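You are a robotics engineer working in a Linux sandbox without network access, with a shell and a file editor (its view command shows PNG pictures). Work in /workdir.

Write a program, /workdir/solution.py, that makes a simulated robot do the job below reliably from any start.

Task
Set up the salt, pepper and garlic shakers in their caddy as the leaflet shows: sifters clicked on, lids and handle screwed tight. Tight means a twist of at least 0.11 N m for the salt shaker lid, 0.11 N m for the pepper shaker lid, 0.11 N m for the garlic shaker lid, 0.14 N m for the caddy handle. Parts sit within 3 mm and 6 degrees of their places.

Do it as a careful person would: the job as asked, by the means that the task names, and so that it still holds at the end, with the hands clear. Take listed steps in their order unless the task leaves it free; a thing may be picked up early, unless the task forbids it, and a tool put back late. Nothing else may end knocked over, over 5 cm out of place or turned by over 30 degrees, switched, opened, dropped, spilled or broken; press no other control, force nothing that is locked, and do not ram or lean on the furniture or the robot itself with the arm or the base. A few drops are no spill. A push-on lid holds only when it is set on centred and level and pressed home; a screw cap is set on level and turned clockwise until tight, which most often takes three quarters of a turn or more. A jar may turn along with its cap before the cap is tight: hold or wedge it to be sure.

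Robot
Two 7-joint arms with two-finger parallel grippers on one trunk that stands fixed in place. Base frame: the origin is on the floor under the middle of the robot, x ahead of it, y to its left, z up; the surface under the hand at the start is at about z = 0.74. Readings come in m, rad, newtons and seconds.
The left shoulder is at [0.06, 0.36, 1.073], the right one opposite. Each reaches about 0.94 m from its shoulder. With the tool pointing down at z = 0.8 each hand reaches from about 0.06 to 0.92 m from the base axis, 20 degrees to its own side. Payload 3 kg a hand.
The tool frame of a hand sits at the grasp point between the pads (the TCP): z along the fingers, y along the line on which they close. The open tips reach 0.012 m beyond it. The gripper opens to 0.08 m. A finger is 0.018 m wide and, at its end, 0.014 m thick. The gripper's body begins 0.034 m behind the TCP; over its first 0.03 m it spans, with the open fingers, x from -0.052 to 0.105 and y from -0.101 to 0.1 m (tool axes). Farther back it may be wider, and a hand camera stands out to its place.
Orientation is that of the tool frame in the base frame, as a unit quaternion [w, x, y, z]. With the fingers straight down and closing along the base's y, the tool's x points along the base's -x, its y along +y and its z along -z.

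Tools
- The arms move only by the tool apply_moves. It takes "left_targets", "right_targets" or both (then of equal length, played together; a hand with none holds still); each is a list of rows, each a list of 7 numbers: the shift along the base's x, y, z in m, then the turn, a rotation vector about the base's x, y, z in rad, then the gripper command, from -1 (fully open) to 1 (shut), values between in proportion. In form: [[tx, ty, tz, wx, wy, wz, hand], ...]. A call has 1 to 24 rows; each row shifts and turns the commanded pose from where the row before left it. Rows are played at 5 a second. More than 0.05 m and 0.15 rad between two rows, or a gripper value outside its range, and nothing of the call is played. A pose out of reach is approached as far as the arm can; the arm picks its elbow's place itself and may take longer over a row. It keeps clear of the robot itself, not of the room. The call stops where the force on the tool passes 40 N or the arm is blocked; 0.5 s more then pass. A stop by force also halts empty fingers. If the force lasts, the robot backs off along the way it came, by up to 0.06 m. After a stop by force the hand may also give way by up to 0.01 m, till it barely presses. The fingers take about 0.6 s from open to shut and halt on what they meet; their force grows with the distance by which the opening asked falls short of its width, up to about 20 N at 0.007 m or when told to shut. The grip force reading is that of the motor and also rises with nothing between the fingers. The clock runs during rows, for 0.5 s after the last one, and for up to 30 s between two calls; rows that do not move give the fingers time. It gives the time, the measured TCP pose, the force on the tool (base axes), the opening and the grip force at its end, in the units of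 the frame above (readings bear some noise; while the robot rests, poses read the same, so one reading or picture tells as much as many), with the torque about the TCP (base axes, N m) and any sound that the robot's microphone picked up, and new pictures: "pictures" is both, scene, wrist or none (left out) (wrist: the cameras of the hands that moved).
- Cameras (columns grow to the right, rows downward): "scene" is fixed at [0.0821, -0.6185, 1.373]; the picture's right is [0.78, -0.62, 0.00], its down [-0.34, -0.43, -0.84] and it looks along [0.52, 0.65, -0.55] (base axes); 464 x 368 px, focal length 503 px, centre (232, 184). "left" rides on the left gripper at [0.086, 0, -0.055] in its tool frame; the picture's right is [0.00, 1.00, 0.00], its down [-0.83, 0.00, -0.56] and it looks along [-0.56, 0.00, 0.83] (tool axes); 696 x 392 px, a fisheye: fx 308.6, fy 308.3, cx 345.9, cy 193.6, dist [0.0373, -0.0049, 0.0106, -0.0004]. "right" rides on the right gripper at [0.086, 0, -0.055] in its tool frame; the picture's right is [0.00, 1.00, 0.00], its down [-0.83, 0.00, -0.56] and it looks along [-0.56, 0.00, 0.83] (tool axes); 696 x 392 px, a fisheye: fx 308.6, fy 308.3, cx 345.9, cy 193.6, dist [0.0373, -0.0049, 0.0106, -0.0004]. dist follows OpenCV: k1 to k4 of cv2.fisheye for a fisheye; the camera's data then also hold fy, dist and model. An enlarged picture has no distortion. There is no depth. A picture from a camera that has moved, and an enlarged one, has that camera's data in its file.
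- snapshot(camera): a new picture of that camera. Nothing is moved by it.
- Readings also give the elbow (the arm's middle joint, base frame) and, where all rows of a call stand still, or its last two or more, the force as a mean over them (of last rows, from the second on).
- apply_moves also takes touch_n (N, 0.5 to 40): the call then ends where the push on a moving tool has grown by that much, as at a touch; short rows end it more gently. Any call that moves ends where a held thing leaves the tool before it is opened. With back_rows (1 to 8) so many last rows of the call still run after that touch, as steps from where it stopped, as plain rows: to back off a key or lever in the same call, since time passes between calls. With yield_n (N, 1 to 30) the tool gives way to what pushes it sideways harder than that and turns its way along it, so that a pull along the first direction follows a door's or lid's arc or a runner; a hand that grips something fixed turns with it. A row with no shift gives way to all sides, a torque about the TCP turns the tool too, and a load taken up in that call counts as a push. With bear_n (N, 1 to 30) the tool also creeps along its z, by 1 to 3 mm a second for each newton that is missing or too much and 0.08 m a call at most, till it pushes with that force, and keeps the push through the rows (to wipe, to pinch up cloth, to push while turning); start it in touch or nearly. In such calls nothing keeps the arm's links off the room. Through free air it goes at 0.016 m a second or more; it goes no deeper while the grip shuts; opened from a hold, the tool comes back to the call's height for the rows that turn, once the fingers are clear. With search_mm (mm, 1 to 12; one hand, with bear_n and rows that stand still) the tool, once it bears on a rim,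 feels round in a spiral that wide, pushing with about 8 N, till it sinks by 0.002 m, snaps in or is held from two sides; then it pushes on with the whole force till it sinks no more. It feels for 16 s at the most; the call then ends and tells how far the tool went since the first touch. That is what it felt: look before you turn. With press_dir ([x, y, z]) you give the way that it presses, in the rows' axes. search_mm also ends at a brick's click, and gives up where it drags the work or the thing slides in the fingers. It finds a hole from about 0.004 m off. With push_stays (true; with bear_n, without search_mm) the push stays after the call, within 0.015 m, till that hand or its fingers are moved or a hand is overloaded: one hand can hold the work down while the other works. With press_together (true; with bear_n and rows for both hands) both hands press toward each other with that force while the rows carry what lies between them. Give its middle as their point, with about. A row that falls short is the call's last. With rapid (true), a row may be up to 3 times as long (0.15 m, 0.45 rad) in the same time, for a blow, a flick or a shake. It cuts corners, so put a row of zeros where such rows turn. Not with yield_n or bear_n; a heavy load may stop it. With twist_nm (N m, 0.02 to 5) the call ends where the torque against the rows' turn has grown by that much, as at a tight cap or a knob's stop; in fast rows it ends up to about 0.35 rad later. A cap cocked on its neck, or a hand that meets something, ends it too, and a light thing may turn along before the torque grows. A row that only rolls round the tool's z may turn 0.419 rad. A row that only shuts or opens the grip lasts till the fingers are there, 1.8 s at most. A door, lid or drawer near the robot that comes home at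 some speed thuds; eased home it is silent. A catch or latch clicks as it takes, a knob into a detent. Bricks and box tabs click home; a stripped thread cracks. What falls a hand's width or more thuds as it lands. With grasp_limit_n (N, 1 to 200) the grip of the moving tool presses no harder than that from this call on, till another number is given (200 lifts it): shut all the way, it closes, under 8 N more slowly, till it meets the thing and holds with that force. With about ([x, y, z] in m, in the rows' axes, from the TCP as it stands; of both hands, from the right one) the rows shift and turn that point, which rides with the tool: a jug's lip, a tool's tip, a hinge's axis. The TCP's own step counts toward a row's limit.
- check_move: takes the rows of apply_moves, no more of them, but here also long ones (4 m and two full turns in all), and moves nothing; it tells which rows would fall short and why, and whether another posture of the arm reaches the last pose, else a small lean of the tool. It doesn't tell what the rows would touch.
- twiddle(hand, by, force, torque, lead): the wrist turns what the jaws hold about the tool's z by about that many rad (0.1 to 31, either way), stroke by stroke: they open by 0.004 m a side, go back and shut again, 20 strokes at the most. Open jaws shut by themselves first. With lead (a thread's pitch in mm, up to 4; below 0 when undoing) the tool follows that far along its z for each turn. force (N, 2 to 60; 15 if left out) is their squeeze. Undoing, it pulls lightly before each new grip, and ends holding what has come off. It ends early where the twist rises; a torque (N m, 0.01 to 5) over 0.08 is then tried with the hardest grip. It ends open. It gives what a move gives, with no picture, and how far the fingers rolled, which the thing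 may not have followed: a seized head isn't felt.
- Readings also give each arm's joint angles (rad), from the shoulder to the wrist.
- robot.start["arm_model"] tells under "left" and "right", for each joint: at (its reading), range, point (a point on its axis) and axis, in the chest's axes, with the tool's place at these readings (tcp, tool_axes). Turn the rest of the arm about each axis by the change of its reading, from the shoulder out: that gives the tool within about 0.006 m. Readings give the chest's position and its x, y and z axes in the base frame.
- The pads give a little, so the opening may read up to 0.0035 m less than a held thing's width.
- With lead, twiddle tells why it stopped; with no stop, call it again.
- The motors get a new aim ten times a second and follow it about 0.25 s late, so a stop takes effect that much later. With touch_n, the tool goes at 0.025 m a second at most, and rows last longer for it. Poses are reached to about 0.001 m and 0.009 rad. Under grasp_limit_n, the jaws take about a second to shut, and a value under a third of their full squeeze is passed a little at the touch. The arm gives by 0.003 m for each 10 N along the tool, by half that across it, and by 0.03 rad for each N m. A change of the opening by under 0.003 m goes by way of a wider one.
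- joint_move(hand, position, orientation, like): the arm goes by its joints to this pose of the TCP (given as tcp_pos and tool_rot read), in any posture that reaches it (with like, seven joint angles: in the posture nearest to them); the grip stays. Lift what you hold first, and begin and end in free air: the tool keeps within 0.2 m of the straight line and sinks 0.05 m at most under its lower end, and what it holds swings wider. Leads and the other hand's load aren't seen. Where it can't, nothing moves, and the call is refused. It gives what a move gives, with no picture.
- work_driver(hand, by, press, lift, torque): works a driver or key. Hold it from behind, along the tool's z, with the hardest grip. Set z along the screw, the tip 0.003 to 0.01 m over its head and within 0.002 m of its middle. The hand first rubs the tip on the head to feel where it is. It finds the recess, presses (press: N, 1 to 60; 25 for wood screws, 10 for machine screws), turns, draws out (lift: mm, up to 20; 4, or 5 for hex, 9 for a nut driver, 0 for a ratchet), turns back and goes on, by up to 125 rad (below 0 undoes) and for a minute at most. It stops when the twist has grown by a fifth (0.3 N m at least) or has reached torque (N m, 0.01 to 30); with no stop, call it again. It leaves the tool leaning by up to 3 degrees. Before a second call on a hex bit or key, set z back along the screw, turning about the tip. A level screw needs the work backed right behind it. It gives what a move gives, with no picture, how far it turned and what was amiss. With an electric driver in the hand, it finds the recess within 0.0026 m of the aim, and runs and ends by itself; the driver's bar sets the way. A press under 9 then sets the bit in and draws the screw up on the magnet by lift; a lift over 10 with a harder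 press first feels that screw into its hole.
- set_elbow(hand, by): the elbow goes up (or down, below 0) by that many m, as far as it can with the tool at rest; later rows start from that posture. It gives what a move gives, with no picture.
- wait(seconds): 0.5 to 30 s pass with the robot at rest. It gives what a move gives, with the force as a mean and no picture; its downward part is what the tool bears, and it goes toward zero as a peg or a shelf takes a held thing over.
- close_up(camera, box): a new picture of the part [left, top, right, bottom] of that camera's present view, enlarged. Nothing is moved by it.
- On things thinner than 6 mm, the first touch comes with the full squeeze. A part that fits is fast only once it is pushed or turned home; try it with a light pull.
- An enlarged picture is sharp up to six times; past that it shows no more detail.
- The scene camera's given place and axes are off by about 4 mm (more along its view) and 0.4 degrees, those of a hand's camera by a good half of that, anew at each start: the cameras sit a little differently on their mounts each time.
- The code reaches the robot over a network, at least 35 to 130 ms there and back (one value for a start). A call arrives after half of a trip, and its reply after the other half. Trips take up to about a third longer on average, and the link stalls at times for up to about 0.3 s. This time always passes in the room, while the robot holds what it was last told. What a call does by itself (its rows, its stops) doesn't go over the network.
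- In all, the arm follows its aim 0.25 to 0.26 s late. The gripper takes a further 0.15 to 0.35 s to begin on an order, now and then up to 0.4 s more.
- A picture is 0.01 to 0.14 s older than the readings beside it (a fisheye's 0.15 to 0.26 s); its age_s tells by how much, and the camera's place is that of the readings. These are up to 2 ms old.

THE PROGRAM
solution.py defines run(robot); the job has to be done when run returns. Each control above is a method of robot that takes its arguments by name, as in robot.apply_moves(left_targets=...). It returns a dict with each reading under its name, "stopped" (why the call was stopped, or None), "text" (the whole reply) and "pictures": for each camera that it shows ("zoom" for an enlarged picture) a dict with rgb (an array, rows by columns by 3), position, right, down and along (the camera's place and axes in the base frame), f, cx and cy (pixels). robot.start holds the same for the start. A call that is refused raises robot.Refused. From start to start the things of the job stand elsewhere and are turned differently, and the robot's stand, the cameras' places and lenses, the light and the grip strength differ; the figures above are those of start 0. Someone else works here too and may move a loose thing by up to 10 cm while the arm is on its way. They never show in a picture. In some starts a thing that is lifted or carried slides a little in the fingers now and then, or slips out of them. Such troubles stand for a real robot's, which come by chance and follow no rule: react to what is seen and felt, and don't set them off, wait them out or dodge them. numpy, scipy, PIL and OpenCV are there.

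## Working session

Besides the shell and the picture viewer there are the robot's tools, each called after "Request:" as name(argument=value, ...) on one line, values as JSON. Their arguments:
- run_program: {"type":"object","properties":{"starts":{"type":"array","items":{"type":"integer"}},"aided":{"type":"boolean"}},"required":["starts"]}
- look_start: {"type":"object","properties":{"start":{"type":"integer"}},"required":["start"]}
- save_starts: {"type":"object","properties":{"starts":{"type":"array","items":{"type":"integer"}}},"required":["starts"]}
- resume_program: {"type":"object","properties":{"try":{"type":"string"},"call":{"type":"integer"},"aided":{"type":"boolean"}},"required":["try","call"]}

Start 0 reads:
time_s: 0.0
left_tcp_pos: [0.6193, 0.2011, 1.014]
left_tool_rot: [0.0, 0.0, 1.0, 0.0]
left_force: [0.7, 0.6, -0.7]
left_ft_torque: [-0.02, 0.0, 0.0]
left_opening: 0.0798
left_grip_force: 0.0
left_joint angles: [0.192, 0.159, 0.087, 2.019, -0.017, 0.965, 0.29]
left_elbow: [0.1857, 0.3269, 1.372]
right_tcp_pos: [0.5485, -0.3849, 1.0193]
right_tool_rot: [0.0, 0.0, 1.0, 0.0]
right_force: [1.0, 0.6, -0.1]
right_ft_torque: [0.01, 0.02, -0.01]
right_opening: 0.0801
right_grip_force: 0.0
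right_joint angles: [-0.066, -0.112, 0.014, 2.342, 0.002, 0.911, -0.054]
right_elbow: [0.1064, -0.3635, 1.3954]
chest position: [0.0001, -0.0, 1.0731]
chest axes: [[1.0, 0.0004, 0.0], [-0.0004, 1.0, 0.0], [0.0, 0.0, 1.0]]
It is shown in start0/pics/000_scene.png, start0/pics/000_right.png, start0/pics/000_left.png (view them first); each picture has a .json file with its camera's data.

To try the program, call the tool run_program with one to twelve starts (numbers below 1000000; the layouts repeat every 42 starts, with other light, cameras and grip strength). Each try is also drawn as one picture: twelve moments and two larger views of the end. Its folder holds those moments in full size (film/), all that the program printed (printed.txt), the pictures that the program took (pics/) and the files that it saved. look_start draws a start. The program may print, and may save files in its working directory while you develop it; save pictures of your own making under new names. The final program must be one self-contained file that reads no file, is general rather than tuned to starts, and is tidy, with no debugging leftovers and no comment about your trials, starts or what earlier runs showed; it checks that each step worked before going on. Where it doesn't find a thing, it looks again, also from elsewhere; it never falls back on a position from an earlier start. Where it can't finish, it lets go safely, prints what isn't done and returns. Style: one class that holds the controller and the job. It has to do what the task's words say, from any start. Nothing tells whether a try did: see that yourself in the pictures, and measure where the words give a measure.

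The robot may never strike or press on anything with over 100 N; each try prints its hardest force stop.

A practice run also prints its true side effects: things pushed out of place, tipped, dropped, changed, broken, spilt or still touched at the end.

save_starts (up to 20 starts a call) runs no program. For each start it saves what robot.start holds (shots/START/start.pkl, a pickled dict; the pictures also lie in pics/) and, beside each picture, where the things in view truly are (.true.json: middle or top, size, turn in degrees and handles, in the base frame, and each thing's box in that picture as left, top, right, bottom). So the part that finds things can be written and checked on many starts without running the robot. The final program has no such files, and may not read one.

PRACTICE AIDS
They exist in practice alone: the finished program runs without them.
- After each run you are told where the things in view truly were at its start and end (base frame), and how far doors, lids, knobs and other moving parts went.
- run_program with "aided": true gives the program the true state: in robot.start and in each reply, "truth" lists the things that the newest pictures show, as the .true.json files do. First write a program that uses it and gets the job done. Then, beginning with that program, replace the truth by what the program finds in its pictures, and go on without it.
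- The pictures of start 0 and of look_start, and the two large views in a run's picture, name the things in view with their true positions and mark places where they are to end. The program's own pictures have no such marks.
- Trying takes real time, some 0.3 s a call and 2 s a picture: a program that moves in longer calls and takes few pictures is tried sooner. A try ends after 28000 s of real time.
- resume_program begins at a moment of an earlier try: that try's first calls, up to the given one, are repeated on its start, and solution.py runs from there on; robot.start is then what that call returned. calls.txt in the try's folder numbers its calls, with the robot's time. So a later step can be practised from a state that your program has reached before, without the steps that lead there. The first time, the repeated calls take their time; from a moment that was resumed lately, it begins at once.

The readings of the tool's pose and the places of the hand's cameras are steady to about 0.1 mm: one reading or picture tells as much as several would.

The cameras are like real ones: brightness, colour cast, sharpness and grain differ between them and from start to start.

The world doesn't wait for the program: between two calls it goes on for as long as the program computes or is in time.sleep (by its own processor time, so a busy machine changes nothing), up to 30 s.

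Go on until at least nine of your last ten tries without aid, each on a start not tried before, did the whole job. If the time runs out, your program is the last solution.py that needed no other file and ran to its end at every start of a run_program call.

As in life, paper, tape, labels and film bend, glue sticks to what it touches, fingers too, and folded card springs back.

```bash
cd /workdir; ls -laR . | head -50; cat start0/pics/*.json; nproc; free -g; python3 -c "import numpy, scipy, cv2, PIL, sys; print(sys.version, numpy.__version__, scipy.__version__, cv2.__version__)"
```

```text
.:
total 16
drwxr-xr-x  4 agent agent 4096 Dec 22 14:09 .
drwxr-xr-x 22 root  root  4096 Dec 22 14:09 ..
drwxr-xr-x  2 agent agent 4096 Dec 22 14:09 pics
drwxr-xr-x  3 agent agent 4096 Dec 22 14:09 start0

./pics:
total 8
drwxr-xr-x 2 agent agent 4096 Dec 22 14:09 .
drwxr-xr-x 4 agent agent 4096 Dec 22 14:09 ..

./start0:
total 12
drwxr-xr-x 3 agent agent 4096 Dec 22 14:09 .
drwxr-xr-x 4 agent agent 4096 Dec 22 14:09 ..
drwxr-xr-x 2 agent agent 4096 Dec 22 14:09 pics

./start0/pics:
total 984
drwxr-xr-x 2 agent agent   4096 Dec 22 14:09 .
drwxr-xr-x 3 agent agent   4096 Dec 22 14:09 ..
-rw-r--r-- 1 agent agent    273 Jan  1  1970 000_left.json
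-rw-r--r-- 1 agent agent 353124 Jan  1  1970 000_left.png
-rw-r--r-- 1 agent agent    273 Jan  1  1970 000_right.json
-rw-r--r-- 1 agent agent 354329 Jan  1  1970 000_right.png
-rw-r--r-- 1 agent agent    198 Jan  1  1970 000_scene.json
-rw-r--r-- 1 agent agent 271310 Jan  1  1970 000_scene.png
{"position": [0.5329, 0.2015, 1.0681], "right": [-0.0003, 1.0, 0.0011], "down": [0.8267, -0.0003, 0.5628], "along": [0.5628, 0.0011, -0.8267], "f": 308.6, "cx": 345.9, "cy": 193.6, "fy": 308.3, "dist": [0.0373, -0.0049, 0.0106, -0.0004], "model": "fisheye", "age_s": 0.174}{"position": [0.4623, -0.3852, 1.0736], "right": [-0.0004, 1.0, 0.001], "down": [0.8267, -0.0003, 0.5627], "along": [0.5627, 0.0011, -0.8267], "f": 308.6, "cx": 345.9, "cy": 193.6, "fy": 308.3, "dist": [0.0373, -0.0049, 0.0106, -0.0004], "model": "fisheye", "age_s": 0.235}{"position": [0.0821, -0.6185, 1.373], "right": [0.7811, -0.6245, 0.0], "down": [-0.3418, -0.4275, -0.8369], "along": [0.5226, 0.6537, -0.5473], "f": 502.6, "cx": 232.0, "cy": 184.0, "age_s": 0.023}2
               total        used        free      shared  buff/cache   available
Mem:               3           0           3           0           0           3
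Swap:              0           0           0
3.13.15 (main, Aug  5 2026, 12:25:43) [GCC 15.3.0] 2.3.5 1.16.1 4.12.0
```

View /workdir/start0/pics/000_scene.png

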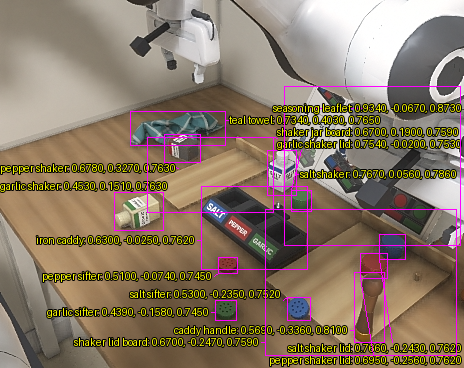

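View /workdir/start0/pics/000_right.png

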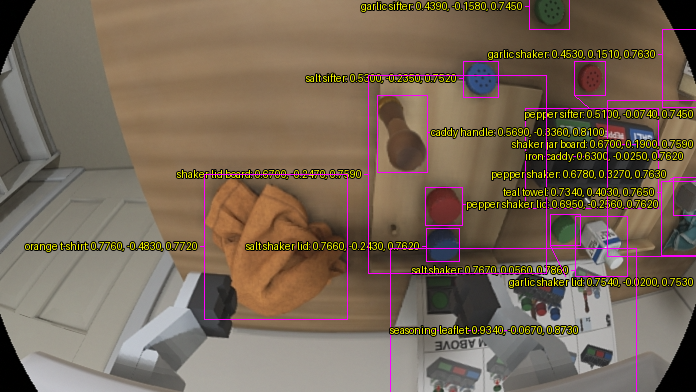

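View /workdir/start0/pics/000_left.png

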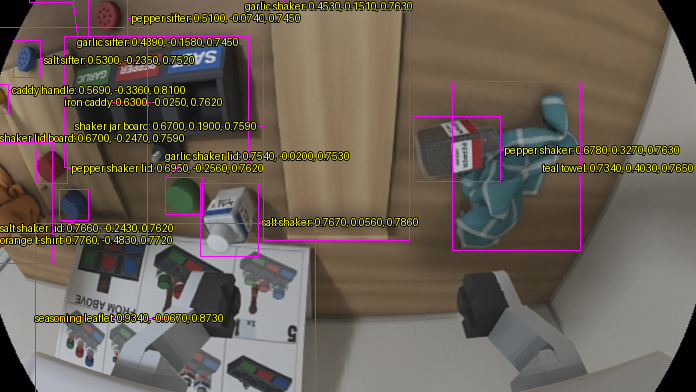

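Request:
save_starts(starts=[0,1,2,3,4,5,6,7,8,9,10,11,12,13,14,15,16,17,18,19])

```text
shots/0: start.pkl, pics/000_scene.true.json, pics/000_right.true.json, pics/000_left.true.json
shots/1: start.pkl, pics/000_scene.true.json, pics/000_right.true.json, pics/000_left.true.json
shots/2: start.pkl, pics/000_scene.true.json, pics/000_right.true.json, pics/000_left.true.json
shots/3: start.pkl, pics/000_scene.true.json, pics/000_right.true.json, pics/000_left.true.json
shots/4: start.pkl, pics/000_scene.true.json, pics/000_right.true.json, pics/000_left.true.json
shots/5: start.pkl, pics/000_scene.true.json, pics/000_right.true.json, pics/000_left.true.json
shots/6: start.pkl, pics/000_scene.true.json, pics/000_right.true.json, pics/000_left.true.json
shots/7: start.pkl, pics/000_scene.true.json, pics/000_right.true.json, pics/000_left.true.json
shots/8: start.pkl, pics/000_scene.true.json, pics/000_right.true.json, pics/000_left.true.json
shots/9: start.pkl, pics/000_scene.true.json, pics/000_right.true.json, pics/000_left.true.json
shots/10: start.pkl, pics/000_scene.true.json, pics/000_right.true.json, pics/000_left.true.json
shots/11: start.pkl, pics/000_scene.true.json, pics/000_right.true.json, pics/000_left.true.json
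shots/12: start.pkl, pics/000_scene.true.json, pics/000_right.true.json, pics/000_left.true.json
shots/13: start.pkl, pics/000_scene.true.json, pics/000_right.true.json, pics/000_left.true.json
shots/14: start.pkl, pics/000_scene.true.json, pics/000_right.true.json, pics/000_left.true.json
shots/15: start.pkl, pics/000_scene.true.json, pics/000_right.true.json, pics/000_left.true.json
shots/16: start.pkl, pics/000_scene.true.json, pics/000_right.true.json, pics/000_left.true.json
shots/17: start.pkl, pics/000_scene.true.json, pics/000_right.true.json, pics/000_left.true.json
shots/18: start.pkl, pics/000_scene.true.json, pics/000_right.true.json, pics/000_left.true.json
shots/19: start.pkl, pics/000_scene.true.json, pics/000_right.true.json, pics/000_left.true.json
```

Request:
look_start(start=1)

```text
time_s: 0.0
left_tcp_pos: [0.5601, 0.2932, 1.0206]
left_tool_rot: [0.0, 0.0, 1.0, 0.0]
left_force: [-1.0, 0.1, -0.5]
left_ft_torque: [0.0, 0.03, 0.01]
left_opening: 0.08
left_grip_force: 0.1
left_joint angles: [0.086, -0.068, 0.047, 2.288, 0.003, 0.922, 0.129]
left_elbow: [0.1216, 0.3512, 1.3938]
right_tcp_pos: [0.5117, -0.2479, 1.0257]
right_tool_rot: [0.0, 0.0, 1.0, 0.0]
right_force: [0.5, 0.2, 0.1]
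right_ft_torque: [-0.01, -0.03, -0.03]
right_opening: 0.0799
right_grip_force: 0.0
right_joint angles: [0.152, -0.19, 0.089, 2.409, 0.021, 0.922, 0.227]
right_elbow: [0.0799, -0.3522, 1.4008]
chest position: [0.0, -0.0001, 1.0729]
chest axes: [[1.0, 0.0, 0.0], [0.0, 1.0, 0.0], [0.0, 0.0, 1.0]]
pictures: runs/002_start1/pics/000_scene.png, runs/002_start1/pics/000_right.png, runs/002_start1/pics/000_left.png
```

```bash
cd /workdir; ls shots/0 shots/0/pics; cat shots/0/pics/000_scene.true.json; echo; python3 -c "
import pickle
d=pickle.load(open('shots/0/start.pkl','rb'))
for k,v in d.items():
    if k=='pictures':
        for c,p in v.items(): print(c,{a:(b if a!='rgb' else b.shape) for a,b in p.items()})
    else: print(k,':',v)
"
```

```text
shots/0:
pics
start.pkl

shots/0/pics:
000_left.json
000_left.png
000_left.true.json
000_right.json
000_right.png
000_right.true.json
000_scene.json
000_scene.png
000_scene.true.json
{"time_s": 0.0, "things": [{"name": "iron caddy", "centre": [0.63, -0.025, 0.762], "size": [0.212, 0.138, 0.044], "yaw": -90.0, "tilt": 0, "foot_top_z": [0.74, 0.784], "box": [201, 186, 307, 269]}, {"name": "salt shaker", "centre": [0.767, 0.056, 0.786], "size": [0.046, 0.046, 0.092], "yaw": -171.0, "tilt": 0, "foot_top_z": [0.74, 0.832], "box": [267, 150, 296, 195]}, {"name": "pepper shaker", "centre": [0.678, 0.327, 0.763], "size": [0.046, 0.046, 0.092], "yaw": 14.0, "tilt": 90, "foot_top_z": [0.74, 0.786], "box": [164, 134, 200, 162]}, {"name": "garlic shaker", "centre": [0.453, 0.151, 0.763], "size": [0.046, 0.046, 0.092], "yaw": 89.0, "tilt": 90, "foot_top_z": [0.74, 0.786], "box": [114, 192, 163, 230]}, {"name": "salt sifter", "centre": [0.53, -0.235, 0.752], "size": [0.035, 0.035, 0.011], "yaw": -18.0, "tilt": 27, "foot_top_z": [0.738, 0.767],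 "box": [287, 297, 310, 320]}, {"name": "salt shaker lid", "centre": [0.766, -0.243, 0.762], "size": [0.043, 0.043, 0.027], "yaw": 113.0, "tilt": 0, "foot_top_z": [0.749, 0.776], "box": [379, 234, 405, 259]}, {"name": "pepper sifter", "centre": [0.51, -0.074, 0.745], "size": [0.035, 0.035, 0.011], "yaw": -143.0, "tilt": 0, "foot_top_z": [0.74, 0.751], "box": [218, 257, 237, 273]}, {"name": "pepper shaker lid", "centre": [0.695, -0.256, 0.762], "size": [0.043, 0.043, 0.027], "yaw": -105.0, "tilt": 0, "foot_top_z": [0.749, 0.776], "box": [360, 253, 387, 278]}, {"name": "garlic sifter", "centre": [0.439, -0.158, 0.745], "size": [0.035, 0.035, 0.011], "yaw": 157.0, "tilt": 0, "foot_top_z": [0.74, 0.751], "box": [215, 300, 236, 320]}, {"name": "garlic shaker lid", "centre": [0.754, -0.02, 0.753], "size": [0.043, 0.043, 0.027], "yaw": 46.0, "tilt": 0, "foot_top_z": [0.74, 0.767], "box": [291, 190, 311, 211]}, {"name": "caddy handle", "centre": [0.569, -0.336, 0.81], "size": [0.03, 0.03, 0.123], "yaw": 178.0, "tilt": 0, "foot_top_z": [0.749, 0.872], "box": [354, 272, 384, 342]}, {"name": "shaker jar board", "centre": [0.67, 0.19, 0.759], "size": [0.13, 0.27, 0.039], "yaw": -90.0, "tilt": 0, "foot_top_z": [0.74, 0.779], "box": [147, 137, 273, 212]}, {"name": "shaker lid board", "centre": [0.67, -0.247, 0.759], "size": [0.2, 0.27, 0.039], "yaw": -90.0, "tilt": 0, "foot_top_z": [0.74, 0.779], "box": [265, 209, 456, 355]}, {"name": "teal towel", "centre": [0.734, 0.403, 0.765], "corners": [[0.608, 0.436, 0.757], [0.858, 0.378, 0.744], [0.847, 0.412, 0.741], [0.608, 0.469, 0.741]], "top_z": 0.819, "own_corners": [[0.858, 0.378, 0.744], [0.761, 0.412, 0.741], [0.608, 0.452, 0.741], [0.758, 0.478, 0.741]], "lies_open": 0.19, "box": [130, 111, 225, 145]}, {"name": "orange t-shirt", "centre":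 [0.776, -0.483, 0.772], "corners": [[0.657, -0.53, 0.748], [0.73, -0.581, 0.742], [0.874, -0.412, 0.744], [0.825, -0.382, 0.744]], "top_z": 0.852, "own_corners": [[0.769, -0.404, 0.741], [0.778, -0.476, 0.741], [0.676, -0.531, 0.741], [0.851, -0.428, 0.741]], "lies_open": 0.2, "neck": [0.752, -0.567, 0.745]}, {"name": "seasoning leaflet", "centre": [0.934, -0.067, 0.873], "size": [0.42, 0.193, 0.265], "yaw": -94.0, "tilt": 0, "foot_top_z": [0.74, 1.005], "box": [284, 86, 460, 245]}]}
stopped : None
text : time_s: 0.0
left_tcp_pos: [0.6193, 0.2011, 1.014]
left_tool_rot: [0.0, 0.0, 1.0, 0.0]
left_force: [0.7, 0.6, -0.7]
left_ft_torque: [-0.02, 0.0, 0.0]
left_opening: 0.0798
left_grip_force: 0.0
left_joint angles: [0.192, 0.159, 0.087, 2.019, -0.017, 0.965, 0.29]
left_elbow: [0.1857, 0.3269, 1.372]
right_tcp_pos: [0.5485, -0.3849, 1.0193]
right_tool_rot: [0.0, 0.0, 1.0, 0.0]
right_force: [1.0, 0.6, -0.1]
right_ft_torque: [0.01, 0.02, -0.01]
right_opening: 0.0801
right_grip_force: 0.0
right_joint angles: [-0.066, -0.112, 0.014, 2.342, 0.002, 0.911, -0.054]
right_elbow: [0.1064, -0.3635, 1.3954]
chest position: [0.0001, -0.0, 1.0731]
chest axes: [[1.0, 0.0004, 0.0], [-0.0004, 1.0, 0.0], [0.0, 0.0, 1.0]]
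time_s : 0.0
left_tcp_pos : [0.6193, 0.2011, 1.014]
left_tool_rot : [0.0, 0.0, 1.0, 0.0]
left_force : [0.7, 0.6, -0.7]
left_ft_torque : [-0.02, 0.0, 0.0]
left_opening : 0.0798
left_grip_force : 0.0
left_joint angles : [0.192, 0.159, 0.087, 2.019, -0.017, 0.965, 0.29]
left_elbow : [0.1857, 0.3269, 1.372]
right_tcp_pos : [0.5485, -0.3849, 1.0193]
right_tool_rot : [0.0, 0.0, 1.0, 0.0]
right_force : [1.0, 0.6, -0.1]
right_ft_torque : [0.01, 0.02, -0.01]
right_opening : 0.0801
right_grip_force : 0.0
right_joint angles : [-0.066, -0.112, 0.014, 2.342, 0.002, 0.911, -0.054]
right_elbow : [0.1064, -0.3635, 1.3954]
chest position : [0.0001, -0.0, 1.0731]
chest axes : [[1.0, 0.0004, 0.0], [-0.0004, 1.0, 0.0], [0.0, 0.0, 1.0]]
scene {'position': array([ 0.0821, -0.6185,  1.373 ]), 'right': array([ 0.7811, -0.6245,  0.    ]), 'down': array([-0.3418, -0.4275, -0.8369]), 'along': array([ 0.5226,  0.6537, -0.5473]), 'f': 502.6, 'cx': 232.0, 'cy': 184.0, 'age_s': 0.023, 'rgb': (368, 464, 3)}
right {'position': array([ 0.4623, -0.3852,  1.0736]), 'right': array([-4.e-04,  1.e+00,  1.e-03]), 'down': array([ 8.267e-01, -3.000e-04,  5.627e-01]), 'along': array([ 0.5627,  0.0011, -0.8267]), 'f': 308.6, 'cx': 345.9, 'cy': 193.6, 'fy': 308.3, 'dist': array([ 0.0373, -0.0049,  0.0106, -0.0004]), 'model': 'fisheye', 'age_s': 0.235, 'rgb': (392, 696, 3)}
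left {'position': array([0.5329, 0.2015, 1.0681]), 'right': array([-3.0e-04,  1.0e+00,  1.1e-03]), 'down': array([ 8.267e-01, -3.000e-04,  5.628e-01]), 'along': array([ 0.5628,  0.0011, -0.8267]), 'f': 308.6, 'cx': 345.9, 'cy': 193.6, 'fy': 308.3, 'dist': array([ 0.0373, -0.0049,  0.0106, -0.0004]), 'model': 'fisheye', 'age_s': 0.174, 'rgb': (392, 696, 3)}
arm_model : {'left': {'at': [0.19286, 0.15813, 0.08744, 2.01987, -0.01676, 0.96447, 0.2892], 'range': [[-2.86234, 2.86234], [-1.72788, 1.72788], [-2.86234, 2.86234], [0.10472, 3.03687], [-2.86234, 2.86234], [-0.57596, 3.12414], [-3.64774, 2.07694]], 'point': [[0.06, 0.36, 0.0], [0.06, 0.36, 0.0], [0.1088, 0.3505, 0.3121], [0.1871, 0.3278, 0.2991], [0.535, 0.2259, 0.148], [0.535, 0.2259, 0.148], [0.6194, 0.2009, 0.041]], 'axis': [[0.0, 0.0, -1.0], [0.1917, 0.9815, 0.0], [-0.1546, 0.0302, -0.9875], [0.2756, 0.9612, -0.0138], [-0.7877, 0.234, 0.57], [0.2848, 0.9586, 0.0], [0.0001, 0.0, 1.0]], 'slides': [False, False, False, False, False, False, False], 'tcp': [0.6194, 0.2009, -0.059], 'tool_axes': [[-1.0, -0.0004, 0.0001], [-0.0004, 1.0, 0.0], [-0.0001, 0.0, -1.0]]}, 'right': {'at': [-0.06632, -0.11153, 0.01466, 2.34171, 0.00192, 0.91141, -0.05323], 'range': [[-2.86234, 2.86234], [-1.72788, 1.72788], [-2.86234, 2.86234], [0.10472, 3.03687], [-2.86234, 2.86234], [-0.57596, 3.12414], [-3.64774, 2.07694]], 'point': [[0.06, -0.36, 0.0], [0.06, -0.36, 0.0], [0.0249, -0.3577, 0.314], [0.1068, -0.3619, 0.3232], [0.4603, -0.3805, 0.1532], [0.4603, -0.3805, 0.1532], [0.5482, -0.3851, 0.0462]], 'axis': [[0.0, 0.0, 1.0], [0.0663, 0.9978, 0.0], [-0.1111, 0.0074, 0.9938], [0.0517, 0.9987, -0.0016], [0.7893, -0.0419, -0.6126], [0.0529, 0.9986, -0.0001], [0.0001, -0.0001, -1.0]], 'slides': [False, False, False, False, False, False, False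], 'tcp': [0.5482, -0.3852, -0.0538], 'tool_axes': [[-1.0, -0.0003, -0.0001], [-0.0003, 1.0, -0.0001], [0.0001, -0.0001, -1.0]]}}
```

View /workdir/runs/002_start1/pics/000_scene.png

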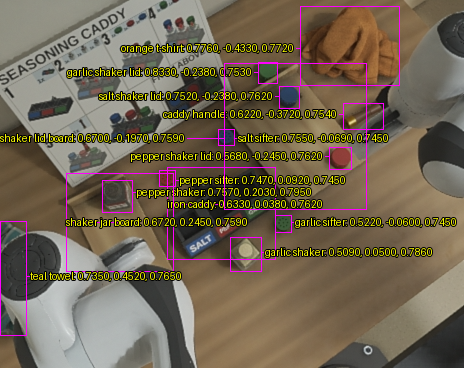

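Request:
save_starts(starts=[20,21,22,23,24,25,26,27,28,29,30,31,32,33,34,35,36,37,38,39])

```text
shots/20: start.pkl, pics/000_scene.true.json, pics/000_right.true.json, pics/000_left.true.json
shots/21: start.pkl, pics/000_scene.true.json, pics/000_right.true.json, pics/000_left.true.json
shots/22: start.pkl, pics/000_scene.true.json, pics/000_right.true.json, pics/000_left.true.json
shots/23: start.pkl, pics/000_scene.true.json, pics/000_right.true.json, pics/000_left.true.json
shots/24: start.pkl, pics/000_scene.true.json, pics/000_right.true.json, pics/000_left.true.json
shots/25: start.pkl, pics/000_scene.true.json, pics/000_right.true.json, pics/000_left.true.json
shots/26: start.pkl, pics/000_scene.true.json, pics/000_right.true.json, pics/000_left.true.json
shots/27: start.pkl, pics/000_scene.true.json, pics/000_right.true.json, pics/000_left.true.json
shots/28: start.pkl, pics/000_scene.true.json, pics/000_right.true.json, pics/000_left.true.json
shots/29: start.pkl, pics/000_scene.true.json, pics/000_right.true.json, pics/000_left.true.json
shots/30: start.pkl, pics/000_scene.true.json, pics/000_right.true.json, pics/000_left.true.json
shots/31: start.pkl, pics/000_scene.true.json, pics/000_right.true.json, pics/000_left.true.json
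shots/32: start.pkl, pics/000_scene.true.json, pics/000_right.true.json, pics/000_left.true.json
shots/33: start.pkl, pics/000_scene.true.json, pics/000_right.true.json, pics/000_left.true.json
shots/34: start.pkl, pics/000_scene.true.json, pics/000_right.true.json, pics/000_left.true.json
shots/35: start.pkl, pics/000_scene.true.json, pics/000_right.true.json, pics/000_left.true.json
shots/36: start.pkl, pics/000_scene.true.json, pics/000_right.true.json, pics/000_left.true.json
shots/37: start.pkl, pics/000_scene.true.json, pics/000_right.true.json, pics/000_left.true.json
shots/38: start.pkl, pics/000_scene.true.json, pics/000_right.true.json, pics/000_left.true.json
shots/39: start.pkl, pics/000_scene.true.json, pics/000_right.true.json, pics/000_left.true.json
```

Request:
save_starts(starts=[40,41,42,43,84])

```text
shots/40: start.pkl, pics/000_scene.true.json, pics/000_right.true.json, pics/000_left.true.json
shots/41: start.pkl, pics/000_scene.true.json, pics/000_right.true.json, pics/000_left.true.json
shots/42: start.pkl, pics/000_scene.true.json, pics/000_right.true.json, pics/000_left.true.json
shots/43: start.pkl, pics/000_scene.true.json, pics/000_right.true.json, pics/000_left.true.json
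shots/84: start.pkl, pics/000_scene.true.json, pics/000_right.true.json, pics/000_left.true.json
```

```bash
mkdir -p /workdir/dev /workdir/v; cd /workdir; cat > dev/common.py <<'E'
import json,pickle,glob,numpy as np,cv2
def truth(s):
    T={}
    for c in ['scene','left','right']:
        for t in json.load(open(f'/workdir/shots/{s}/pics/000_{c}.true.json'))['things']:
            T.setdefault(t['name'],t)
    return T
def start(s): return pickle.load(open(f'/workdir/shots/{s}/start.pkl','rb'))
def save(n,rgb): cv2.imwrite('/workdir/v/'+n,rgb[...,::-1])
def grid(ims,n):
    h=max(i.shape[0] for i in ims); w=max(i.shape[1] for i in ims)
    ims=[np.pad(i,((0,h-i.shape[0]),(0,w-i.shape[1]),(0,0))) for i in ims]
    while len(ims)%n: ims.append(np.zeros_like(ims[0]))
    return np.vstack([np.hstack(ims[i:i+n]) for i in range(0,len(ims),n)])
E
cd dev; python3 -c "
from common import *
for s in list(range(44))+[84]:
    T=truth(s); d=start(s)
    print('==',s,d['left_tcp_pos'],d['right_tcp_pos'],d['pictures']['scene']['position'], len(T))
    o=''
    for n in ['iron caddy','salt shaker','pepper shaker','garlic shaker','caddy handle']:
        t=T.get(n)
        o+= f'{n[:4]}:'+(f\"{t['centre']} y{t['yaw']:.0f} t{t['tilt']} \" if t else 'NONE ')
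    print(o)
"
python3 -c "
from common import *
for k in range(4):
    ims=[]
    for s in range(k*12,min(k*12+12,44)):
        im=start(s)['pictures']['scene']['rgb'].copy(); cv2.putText(im,str(s),(5,20),0,0.7,(255,255,0),2); ims.append(im)
    save(f'sc{k}.png',grid(ims,4))
"
```

```text
== 0 [0.6193, 0.2011, 1.014] [0.5485, -0.3849, 1.0193] [ 0.0821 -0.6185  1.373 ] 16
iron:[0.63, -0.025, 0.762] y-90 t0 salt:[0.767, 0.056, 0.786] y-171 t0 pepp:[0.678, 0.327, 0.763] y14 t90 garl:[0.453, 0.151, 0.763] y89 t90 cadd:[0.569, -0.336, 0.81] y178 t0 
== 1 [0.5601, 0.2932, 1.0206] [0.5117, -0.2479, 1.0257] [0.3912 0.1648 1.8148] 15
iron:[0.633, 0.038, 0.762] y-91 t0 salt:[0.66, 0.392, 0.763] y-167 t90 pepp:[0.757, 0.203, 0.795] y157 t0 garl:[0.509, 0.05, 0.786] y-83 t0 cadd:[0.622, -0.372, 0.754] y177 t89 
== 2 [0.5136, 0.0972, 1.0944] [0.539, -0.4032, 1.0595] [0.0495 0.5183 1.4394] 14
iron:[0.635, 0.001, 0.762] y-89 t0 salt:[0.72, 0.333, 0.765] y-76 t87 pepp:[0.505, -0.015, 0.786] y91 t0 garl:[0.613, 0.279, 0.791] y141 t12 cadd:[0.493, -0.098, 0.801] y-150 t0 
== 3 [0.5211, 0.1591, 1.0341] [0.517, -0.2274, 1.0877] [0.4091 0.1386 1.7346] 13
iron:[0.636, 0.05, 0.762] y-91 t0 salt:[0.474, 0.136, 0.786] y129 t0 pepp:[0.762, 0.287, 0.795] y108 t0 garl:[0.489, 0.272, 0.786] y78 t0 cadd:[0.39, -0.192, 0.801] y-150 t0 
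== 4 [0.6636, 0.2165, 1.0922] [0.5223, -0.2465, 1.0756] [0.3597 0.0443 1.7303] 14
iron:[0.63, 0.025, 0.762] y6 t0 salt:[0.696, 0.196, 0.795] y108 t0 pepp:[0.765, 0.095, 0.763] y-7 t90 garl:[0.749, 0.352, 0.786] y113 t0 cadd:[0.566, -0.097, 0.801] y-9 t0 
== 5 [0.5076, 0.2501, 1.0669] [0.5965, -0.1426, 1.0073] [0.2036 0.0281 1.6998] 14
iron:[0.658, 0.059, 0.762] y-8 t0 salt:[0.474, 0.3, 0.786] y-58 t0 pepp:[0.659, 0.395, 0.786] y-86 t0 garl:[0.58, 0.198, 0.786] y-176 t0 cadd:[0.646, -0.075, 0.81] y27 t0 
== 6 [0.5388, 0.2192, 1.0518] [0.6383, -0.2772, 1.0724] [ 0.1986 -0.5688  1.4466] 16
iron:[0.64, -0.011, 0.762] y88 t0 salt:[0.535, 0.187, 0.795] y-42 t0 pepp:[0.738, 0.23, 0.795] y78 t0 garl:[0.502, 0.032, 0.786] y27 t0 cadd:[0.718, -0.163, 0.81] y-177 t0 
== 7 [0.5732, 0.2791, 1.039] [0.494, -0.2704, 1.0532] [ 0.4    -0.0602  1.7427] 15
iron:[0.63, 0.025, 0.762] y-90 t0 salt:[0.525, 0.298, 0.795] y-89 t0 pepp:[0.587, 0.184, 0.795] y-119 t0 garl:[0.691, 0.347, 0.79] y-17 t13 cadd:[0.487, -0.131, 0.801] y-49 t0 
== 8 [0.5158, 0.2758, 1.0546] [0.5974, -0.2462, 0.9927] [-0.0627 -0.8696  1.3102] 14
iron:[0.68, 0.075, 0.762] y-90 t0 salt:[0.817, 0.174, 0.786] y131 t0 pepp:[0.664, 0.265, 0.795] y-19 t0 garl:[0.548, 0.162, 0.786] y-92 t0 cadd:[0.806, -0.058, 0.81] y20 t0 
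== 9 [0.5105, 0.1478, 0.9991] [0.5666, -0.3749, 1.0769] [ 0.2362 -0.1346  1.7818] 15
iron:[0.634, -0.067, 0.762] y-94 t0 salt:[0.569, 0.235, 0.79] y65 t17 pepp:[0.789, 0.238, 0.786] y-44 t0 garl:[0.611, 0.131, 0.795] y65 t0 cadd:[0.52, -0.252, 0.801] y12 t0 
== 10 [0.5699, 0.152, 1.0114] [0.5233, -0.3534, 0.9961] [-0.1185 -1.7778  2.0293] 16
iron:[0.582, 0.072, 0.762] y179 t0 salt:[0.634, 0.197, 0.795] y45 t0 pepp:[0.776, 0.074, 0.786] y93 t0 garl:[0.518, 0.208, 0.792] y-142 t15 cadd:[0.642, -0.372, 0.754] y-179 t89 
== 11 [0.6379, 0.2631, 1.0069] [0.6188, -0.2853, 1.0341] [0.3847 0.0662 1.7799] 16
iron:[0.582, 0.092, 0.762] y-156 t0 salt:[0.827, 0.101, 0.786] y141 t0 pepp:[0.813, 0.241, 0.795] y76 t0 garl:[0.69, 0.334, 0.795] y42 t0 cadd:[0.716, -0.054, 0.81] y-127 t0 
== 12 [0.586, 0.2416, 1.0169] [0.6228, -0.1419, 1.0555] [0.3776 0.142  1.7908] 16
iron:[0.63, 0.075, 0.762] y-90 t0 salt:[0.558, 0.298, 0.795] y-157 t0 pepp:[0.778, 0.149, 0.786] y-82 t0 garl:[0.599, 0.443, 0.763] y96 t90 cadd:[0.684, -0.095, 0.81] y158 t0 
== 13 [0.5617, 0.3152, 1.0608] [0.6538, -0.1356, 1.0283] [0.4034 0.1593 1.7713] 16
iron:[0.63, 0.075, 0.762] y-90 t0 salt:[0.476, 0.236, 0.786] y-123 t0 pepp:[0.597, 0.374, 0.792] y43 t14 garl:[0.768, 0.101, 0.786] y-112 t0 cadd:[0.695, -0.176, 0.81] y123 t0 
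== 14 [0.4839, 0.2506, 1.0942] [0.52, -0.1863, 0.9991] [0.0718 0.6593 1.3411] 14
iron:[0.621, 0.133, 0.762] y-95 t0 salt:[0.532, 0.321, 0.795] y-81 t0 pepp:[0.604, 0.342, 0.795] y-33 t0 garl:[0.479, 0.119, 0.786] y-82 t0 cadd:[0.68, -0.109, 0.81] y150 t0 
== 15 [0.5721, 0.2471, 1.0328] [0.4513, -0.2571, 1.0437] [-0.1687 -1.6723  1.9316] 14
iron:[0.556, 0.062, 0.762] y176 t0 salt:[0.609, 0.221, 0.795] y118 t0 pepp:[0.489, 0.196, 0.786] y172 t0 garl:[0.388, 0.256, 0.786] y175 t0 cadd:[0.668, -0.186, 0.81] y-109 t0 
== 16 [0.4621, 0.2549, 1.0328] [0.6301, -0.1912, 1.0663] [0.5524 0.5514 1.4987] 13
iron:[0.639, 0.041, 0.762] y75 t0 salt:[0.751, 0.271, 0.795] y-143 t0 pepp:[0.824, 0.288, 0.795] y72 t0 garl:[0.796, 0.144, 0.79] y119 t15 cadd:[0.618, -0.192, 0.801] y130 t0 
== 17 [0.6463, 0.2485, 1.0202] [0.5518, -0.3397, 1.0582] [ 0.0663 -0.5813  1.3613] 16
iron:[0.683, 0.031, 0.762] y-90 t0 salt:[0.557, 0.092, 0.786] y-171 t0 pepp:[0.824, 0.022, 0.786] y159 t0 garl:[0.773, 0.263, 0.795] y-96 t0 cadd:[0.797, -0.055, 0.801] y137 t0 
== 18 [0.5828, 0.1855, 0.9946] [0.5098, -0.2675, 1.0741] [0.3636 0.6301 1.4923] 15
iron:[0.624, 0.14, 0.762] y-90 t0 salt:[0.669, 0.369, 0.795] y-72 t0 pepp:[0.782, 0.134, 0.786] y-6 t0 garl:[0.757, 0.238, 0.79] y-141 t16 cadd:[0.636, -0.171, 0.81] y38 t0 
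== 19 [0.5784, 0.3075, 1.062] [0.6093, -0.2004, 1.0063] [0.3788 0.094  1.7652] 15
iron:[0.64, 0.129, 0.762] y179 t0 salt:[0.754, 0.383, 0.79] y-65 t19 pepp:[0.638, 0.42, 0.763] y21 t90 garl:[0.668, 0.265, 0.795] y-43 t0 cadd:[0.729, 0.02, 0.801] y72 t0 
== 20 [0.6036, 0.1465, 1.0198] [0.4725, -0.2076, 1.0308] [ 0.1358 -1.3036  1.7991] 15
iron:[0.626, -0.004, 0.762] y-93 t0 salt:[0.789, 0.083, 0.786] y143 t0 pepp:[0.658, 0.323, 0.763] y-107 t90 garl:[0.653, 0.178, 0.795] y19 t0 cadd:[0.509, -0.203, 0.801] y23 t0 
== 21 [0.5608, 0.2014, 1.0781] [0.5888, -0.3563, 1.0238] [ 0.0241 -0.5134  1.3655] 15
iron:[0.549, 0.055, 0.762] y11 t0 salt:[0.754, 0.055, 0.786] y162 t0 pepp:[0.589, 0.26, 0.795] y5 t0 garl:[0.771, 0.131, 0.786] y-147 t0 cadd:[0.629, -0.262, 0.81] y-32 t0 
== 22 [0.5888, 0.2281, 1.0575] [0.4899, -0.2273, 1.0507] [ 0.438  -0.653   1.3754] 14
iron:[0.68, 0.09, 0.762] y-94 t0 salt:[0.781, 0.305, 0.795] y128 t0 pepp:[0.814, 0.155, 0.763] y5 t90 garl:[0.543, 0.178, 0.786] y174 t0 cadd:[0.748, -0.302, 0.801] y-154 t0 
== 23 [0.5198, 0.2639, 0.9939] [0.473, -0.2141, 1.091] [ 0.1706 -0.8204  1.5809] 14
iron:[0.669, 0.131, 0.762] y90 t0 salt:[0.702, 0.439, 0.79] y23 t15 pepp:[0.798, 0.116, 0.786] y68 t0 garl:[0.482, 0.202, 0.786] y8 t0 cadd:[0.507, -0.067, 0.801] y-145 t0 
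== 24 [0.5534, 0.1732, 1.0942] [0.6106, -0.3216, 1.0887] [ 0.4424 -0.1256  1.7351] 14
iron:[0.63, 0.025, 0.762] y-90 t0 salt:[0.473, 0.08, 0.786] y48 t0 pepp:[0.774, 0.097, 0.786] y-156 t0 garl:[0.725, 0.337, 0.786] y-59 t0 cadd:[0.759, -0.223, 0.81] y25 t0 
== 25 [0.6598, 0.1771, 1.03] [0.5719, -0.2678, 1.0759] [ 0.4085 -0.0054  1.7934] 16
iron:[0.63, 0.025, 0.762] y-90 t0 salt:[0.661, 0.288, 0.795] y10 t0 pepp:[0.488, 0.09, 0.786] y2 t0 garl:[0.575, 0.187, 0.795] y160 t0 cadd:[0.456, -0.19, 0.754] y-95 t89 
== 26 [0.4809, 0.0644, 1.0019] [0.4815, -0.3781, 1.0922] [ 0.1029 -0.5454  1.368 ] 13
iron:[0.641, -0.059, 0.762] y-97 t0 salt:[0.568, 0.141, 0.795] y165 t0 pepp:[0.739, 0.221, 0.792] y138 t16 garl:[0.5, -0.065, 0.786] y83 t0 cadd:[0.639, -0.388, 0.81] y44 t0 
== 27 [0.6128, 0.1589, 1.0626] [0.542, -0.3442, 1.0221] [ 0.2912 -0.1089  1.7693] 14
iron:[0.632, 0.077, 0.762] y2 t0 salt:[0.789, 0.126, 0.786] y-76 t0 pepp:[0.469, 0.195, 0.786] y138 t0 garl:[0.813, 0.042, 0.786] y-89 t0 cadd:[0.661, -0.082, 0.81] y-17 t0 
== 28 [0.6175, 0.2756, 1.0304] [0.6276, -0.2271, 1.0712] [ 0.4179 -0.0087  1.7824] 15
iron:[0.682, 0.019, 0.762] y-3 t0 salt:[0.553, 0.194, 0.763] y96 t90 pepp:[0.736, 0.275, 0.795] y82 t0 garl:[0.846, 0.325, 0.792] y49 t13 cadd:[0.532, -0.232, 0.801] y146 t0 
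== 29 [0.5679, 0.1899, 1.0801] [0.4802, -0.247, 1.0279] [ 0.087  -0.6737  1.1281] 15
iron:[0.63, -0.025, 0.762] y-90 t0 salt:[0.681, 0.135, 0.795] y-116 t0 pepp:[0.764, 0.056, 0.786] y91 t0 garl:[0.689, 0.287, 0.791] y47 t11 cadd:[0.711, -0.268, 0.81] y-114 t0 
== 30 [0.4515, 0.283, 0.9969] [0.5965, -0.1468, 0.9909] [ 0.1278 -0.5391  1.1258] 14
iron:[0.63, 0.125, 0.762] y-90 t0 salt:[0.584, 0.251, 0.79] y-84 t31 pepp:[0.633, 0.472, 0.763] y176 t90 garl:[0.443, 0.327, 0.786] y-52 t0 cadd:[0.486, -0.105, 0.801] y-166 t0 
== 31 [0.5396, 0.1086, 1.0306] [0.4641, -0.2769, 1.0483] [-0.1265 -1.5346  2.229 ] 15
iron:[0.553, 0.078, 0.762] y178 t0 salt:[0.567, 0.285, 0.795] y-140 t0 pepp:[0.775, 0.031, 0.786] y30 t0 garl:[0.751, 0.156, 0.792] y-133 t13 cadd:[0.472, -0.3, 0.801] y162 t0 
== 32 [0.5933, 0.2823, 1.0177] [0.4913, -0.1702, 1.0297] [ 0.1397 -0.7842  2.1521] 14
iron:[0.674, 0.109, 0.762] y-176 t0 salt:[0.665, 0.364, 0.795] y-103 t0 pepp:[0.795, 0.344, 0.795] y-77 t0 garl:[0.593, 0.363, 0.795] y-59 t0 cadd:[0.695, -0.184, 0.81] y0 t0 
== 33 [0.4782, 0.0826, 1.0506] [0.4293, -0.3112, 1.0272] [ 0.4574 -0.5911  1.5451] 12
iron:[0.73, -0.025, 0.762] y-90 t0 salt:[0.785, 0.3, 0.786] y-48 t0 pepp:[0.827, 0.126, 0.795] y93 t0 garl:[0.639, 0.208, 0.795] y121 t0 cadd:[0.693, -0.256, 0.81] y-131 t0 
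== 34 [0.47, 0.2321, 1.0634] [0.6225, -0.2365, 0.9988] [0.4805 0.1704 1.7762] 14
iron:[0.751, 0.025, 0.762] y7 t0 salt:[0.792, 0.298, 0.795] y-49 t0 pepp:[0.641, 0.338, 0.79] y-19 t14 garl:[0.612, 0.106, 0.763] y-34 t90 cadd:[0.793, -0.118, 0.81] y114 t0 
== 35 [0.6456, 0.238, 1.0598] [0.4545, -0.3018, 1.0617] [-0.2036 -1.4935  2.2705] 13
iron:[0.762, -0.011, 0.762] y0 t0 salt:[0.757, 0.344, 0.763] y-93 t90 pepp:[0.785, 0.131, 0.795] y-177 t0 garl:[0.706, 0.175, 0.795] y88 t0 cadd:[0.821, -0.123, 0.801] y-140 t0 
== 36 [0.6036, 0.1308, 1.0624] [0.4462, -0.3165, 1.0896] [ 0.1491 -1.4547  1.7067] 13
iron:[0.753, -0.063, 0.762] y-95 t0 salt:[0.89, -0.084, 0.786] y-14 t0 pepp:[0.849, 0.198, 0.795] y172 t0 garl:[0.796, 0.107, 0.795] y-129 t0 cadd:[0.681, -0.265, 0.81] y161 t0 
== 37 [0.484, 0.233, 1.0296] [0.5025, -0.1863, 1.0552] [ 0.2032 -0.9247  1.7383] 14
iron:[0.479, 0.046, 0.762] y175 t0 salt:[0.648, 0.036, 0.786] y-170 t0 pepp:[0.657, 0.347, 0.786] y-134 t0 garl:[0.748, 0.065, 0.786] y81 t0 cadd:[0.803, 0.003, 0.801] y-14 t0 
== 38 [0.5262, 0.263, 1.0327] [0.5676, -0.171, 1.0627] [0.407  0.2649 1.743 ] 15
iron:[0.68, 0.075, 0.762] y-90 t0 salt:[0.717, 0.374, 0.792] y-136 t15 pepp:[0.821, 0.121, 0.786] y-88 t0 garl:[0.531, 0.179, 0.786] y66 t0 cadd:[0.556, -0.104, 0.801] y77 t0 
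== 39 [0.5703, 0.2729, 1.0544] [0.5027, -0.249, 1.0302] [ 0.4069 -0.0504  1.7737] 15
iron:[0.627, 0.036, 0.762] y-90 t0 salt:[0.571, 0.304, 0.795] y-162 t0 pepp:[0.666, 0.336, 0.79] y113 t16 garl:[0.57, 0.192, 0.795] y133 t0 cadd:[0.887, -0.204, 0.801] y14 t0 
== 40 [0.6489, 0.1297, 1.052] [0.4806, -0.2793, 1.0664] [ 0.0698 -1.0996  2.0579] 14
iron:[0.68, -0.075, 0.762] y-90 t0 salt:[0.727, 0.285, 0.763] y-98 t90 pepp:[0.771, 0.083, 0.795] y76 t0 garl:[0.811, 0.187, 0.795] y38 t0 cadd:[0.479, -0.282, 0.801] y79 t0 
== 41 [0.6492, 0.2566, 0.9944] [0.5568, -0.2699, 1.0416] [-0.0147 -1.3551  1.7452] 15
iron:[0.707, -0.014, 0.762] y83 t0 salt:[0.833, -0.078, 0.786] y-164 t0 pepp:[0.604, 0.16, 0.795] y-121 t0 garl:[0.569, 0.272, 0.79] y-29 t18 cadd:[0.637, -0.415, 0.754] y-176 t89 
== 42 [0.6621, 0.2164, 0.9937] [0.5227, -0.2518, 1.0438] [-0.1229 -1.186   1.8167] 16
iron:[0.63, -0.025, 0.762] y-90 t0 salt:[0.767, 0.056, 0.786] y-171 t0 pepp:[0.678, 0.327, 0.763] y14 t90 garl:[0.453, 0.15, 0.763] y89 t90 cadd:[0.569, -0.336, 0.81] y178 t0 
== 43 [0.5578, 0.2499, 1.0759] [0.6068, -0.2369, 1.0103] [0.3635 0.1641 1.8091] 15
iron:[0.633, 0.038, 0.762] y-91 t0 salt:[0.66, 0.392, 0.763] y-167 t90 pepp:[0.757, 0.203, 0.795] y157 t0 garl:[0.509, 0.05, 0.786] y-83 t0 cadd:[0.622, -0.372, 0.754] y177 t89 
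== 84 [0.663, 0.1654, 1.0593] [0.4562, -0.3001, 1.0443] [ 0.0564 -0.9358  2.1622] 15
iron:[0.63, -0.025, 0.762] y-90 t0 salt:[0.767, 0.056, 0.786] y-171 t0 pepp:[0.678, 0.327, 0.763] y14 t90 garl:[0.453, 0.15, 0.763] y89 t90 cadd:[0.569, -0.336, 0.81] y178 t0 
```

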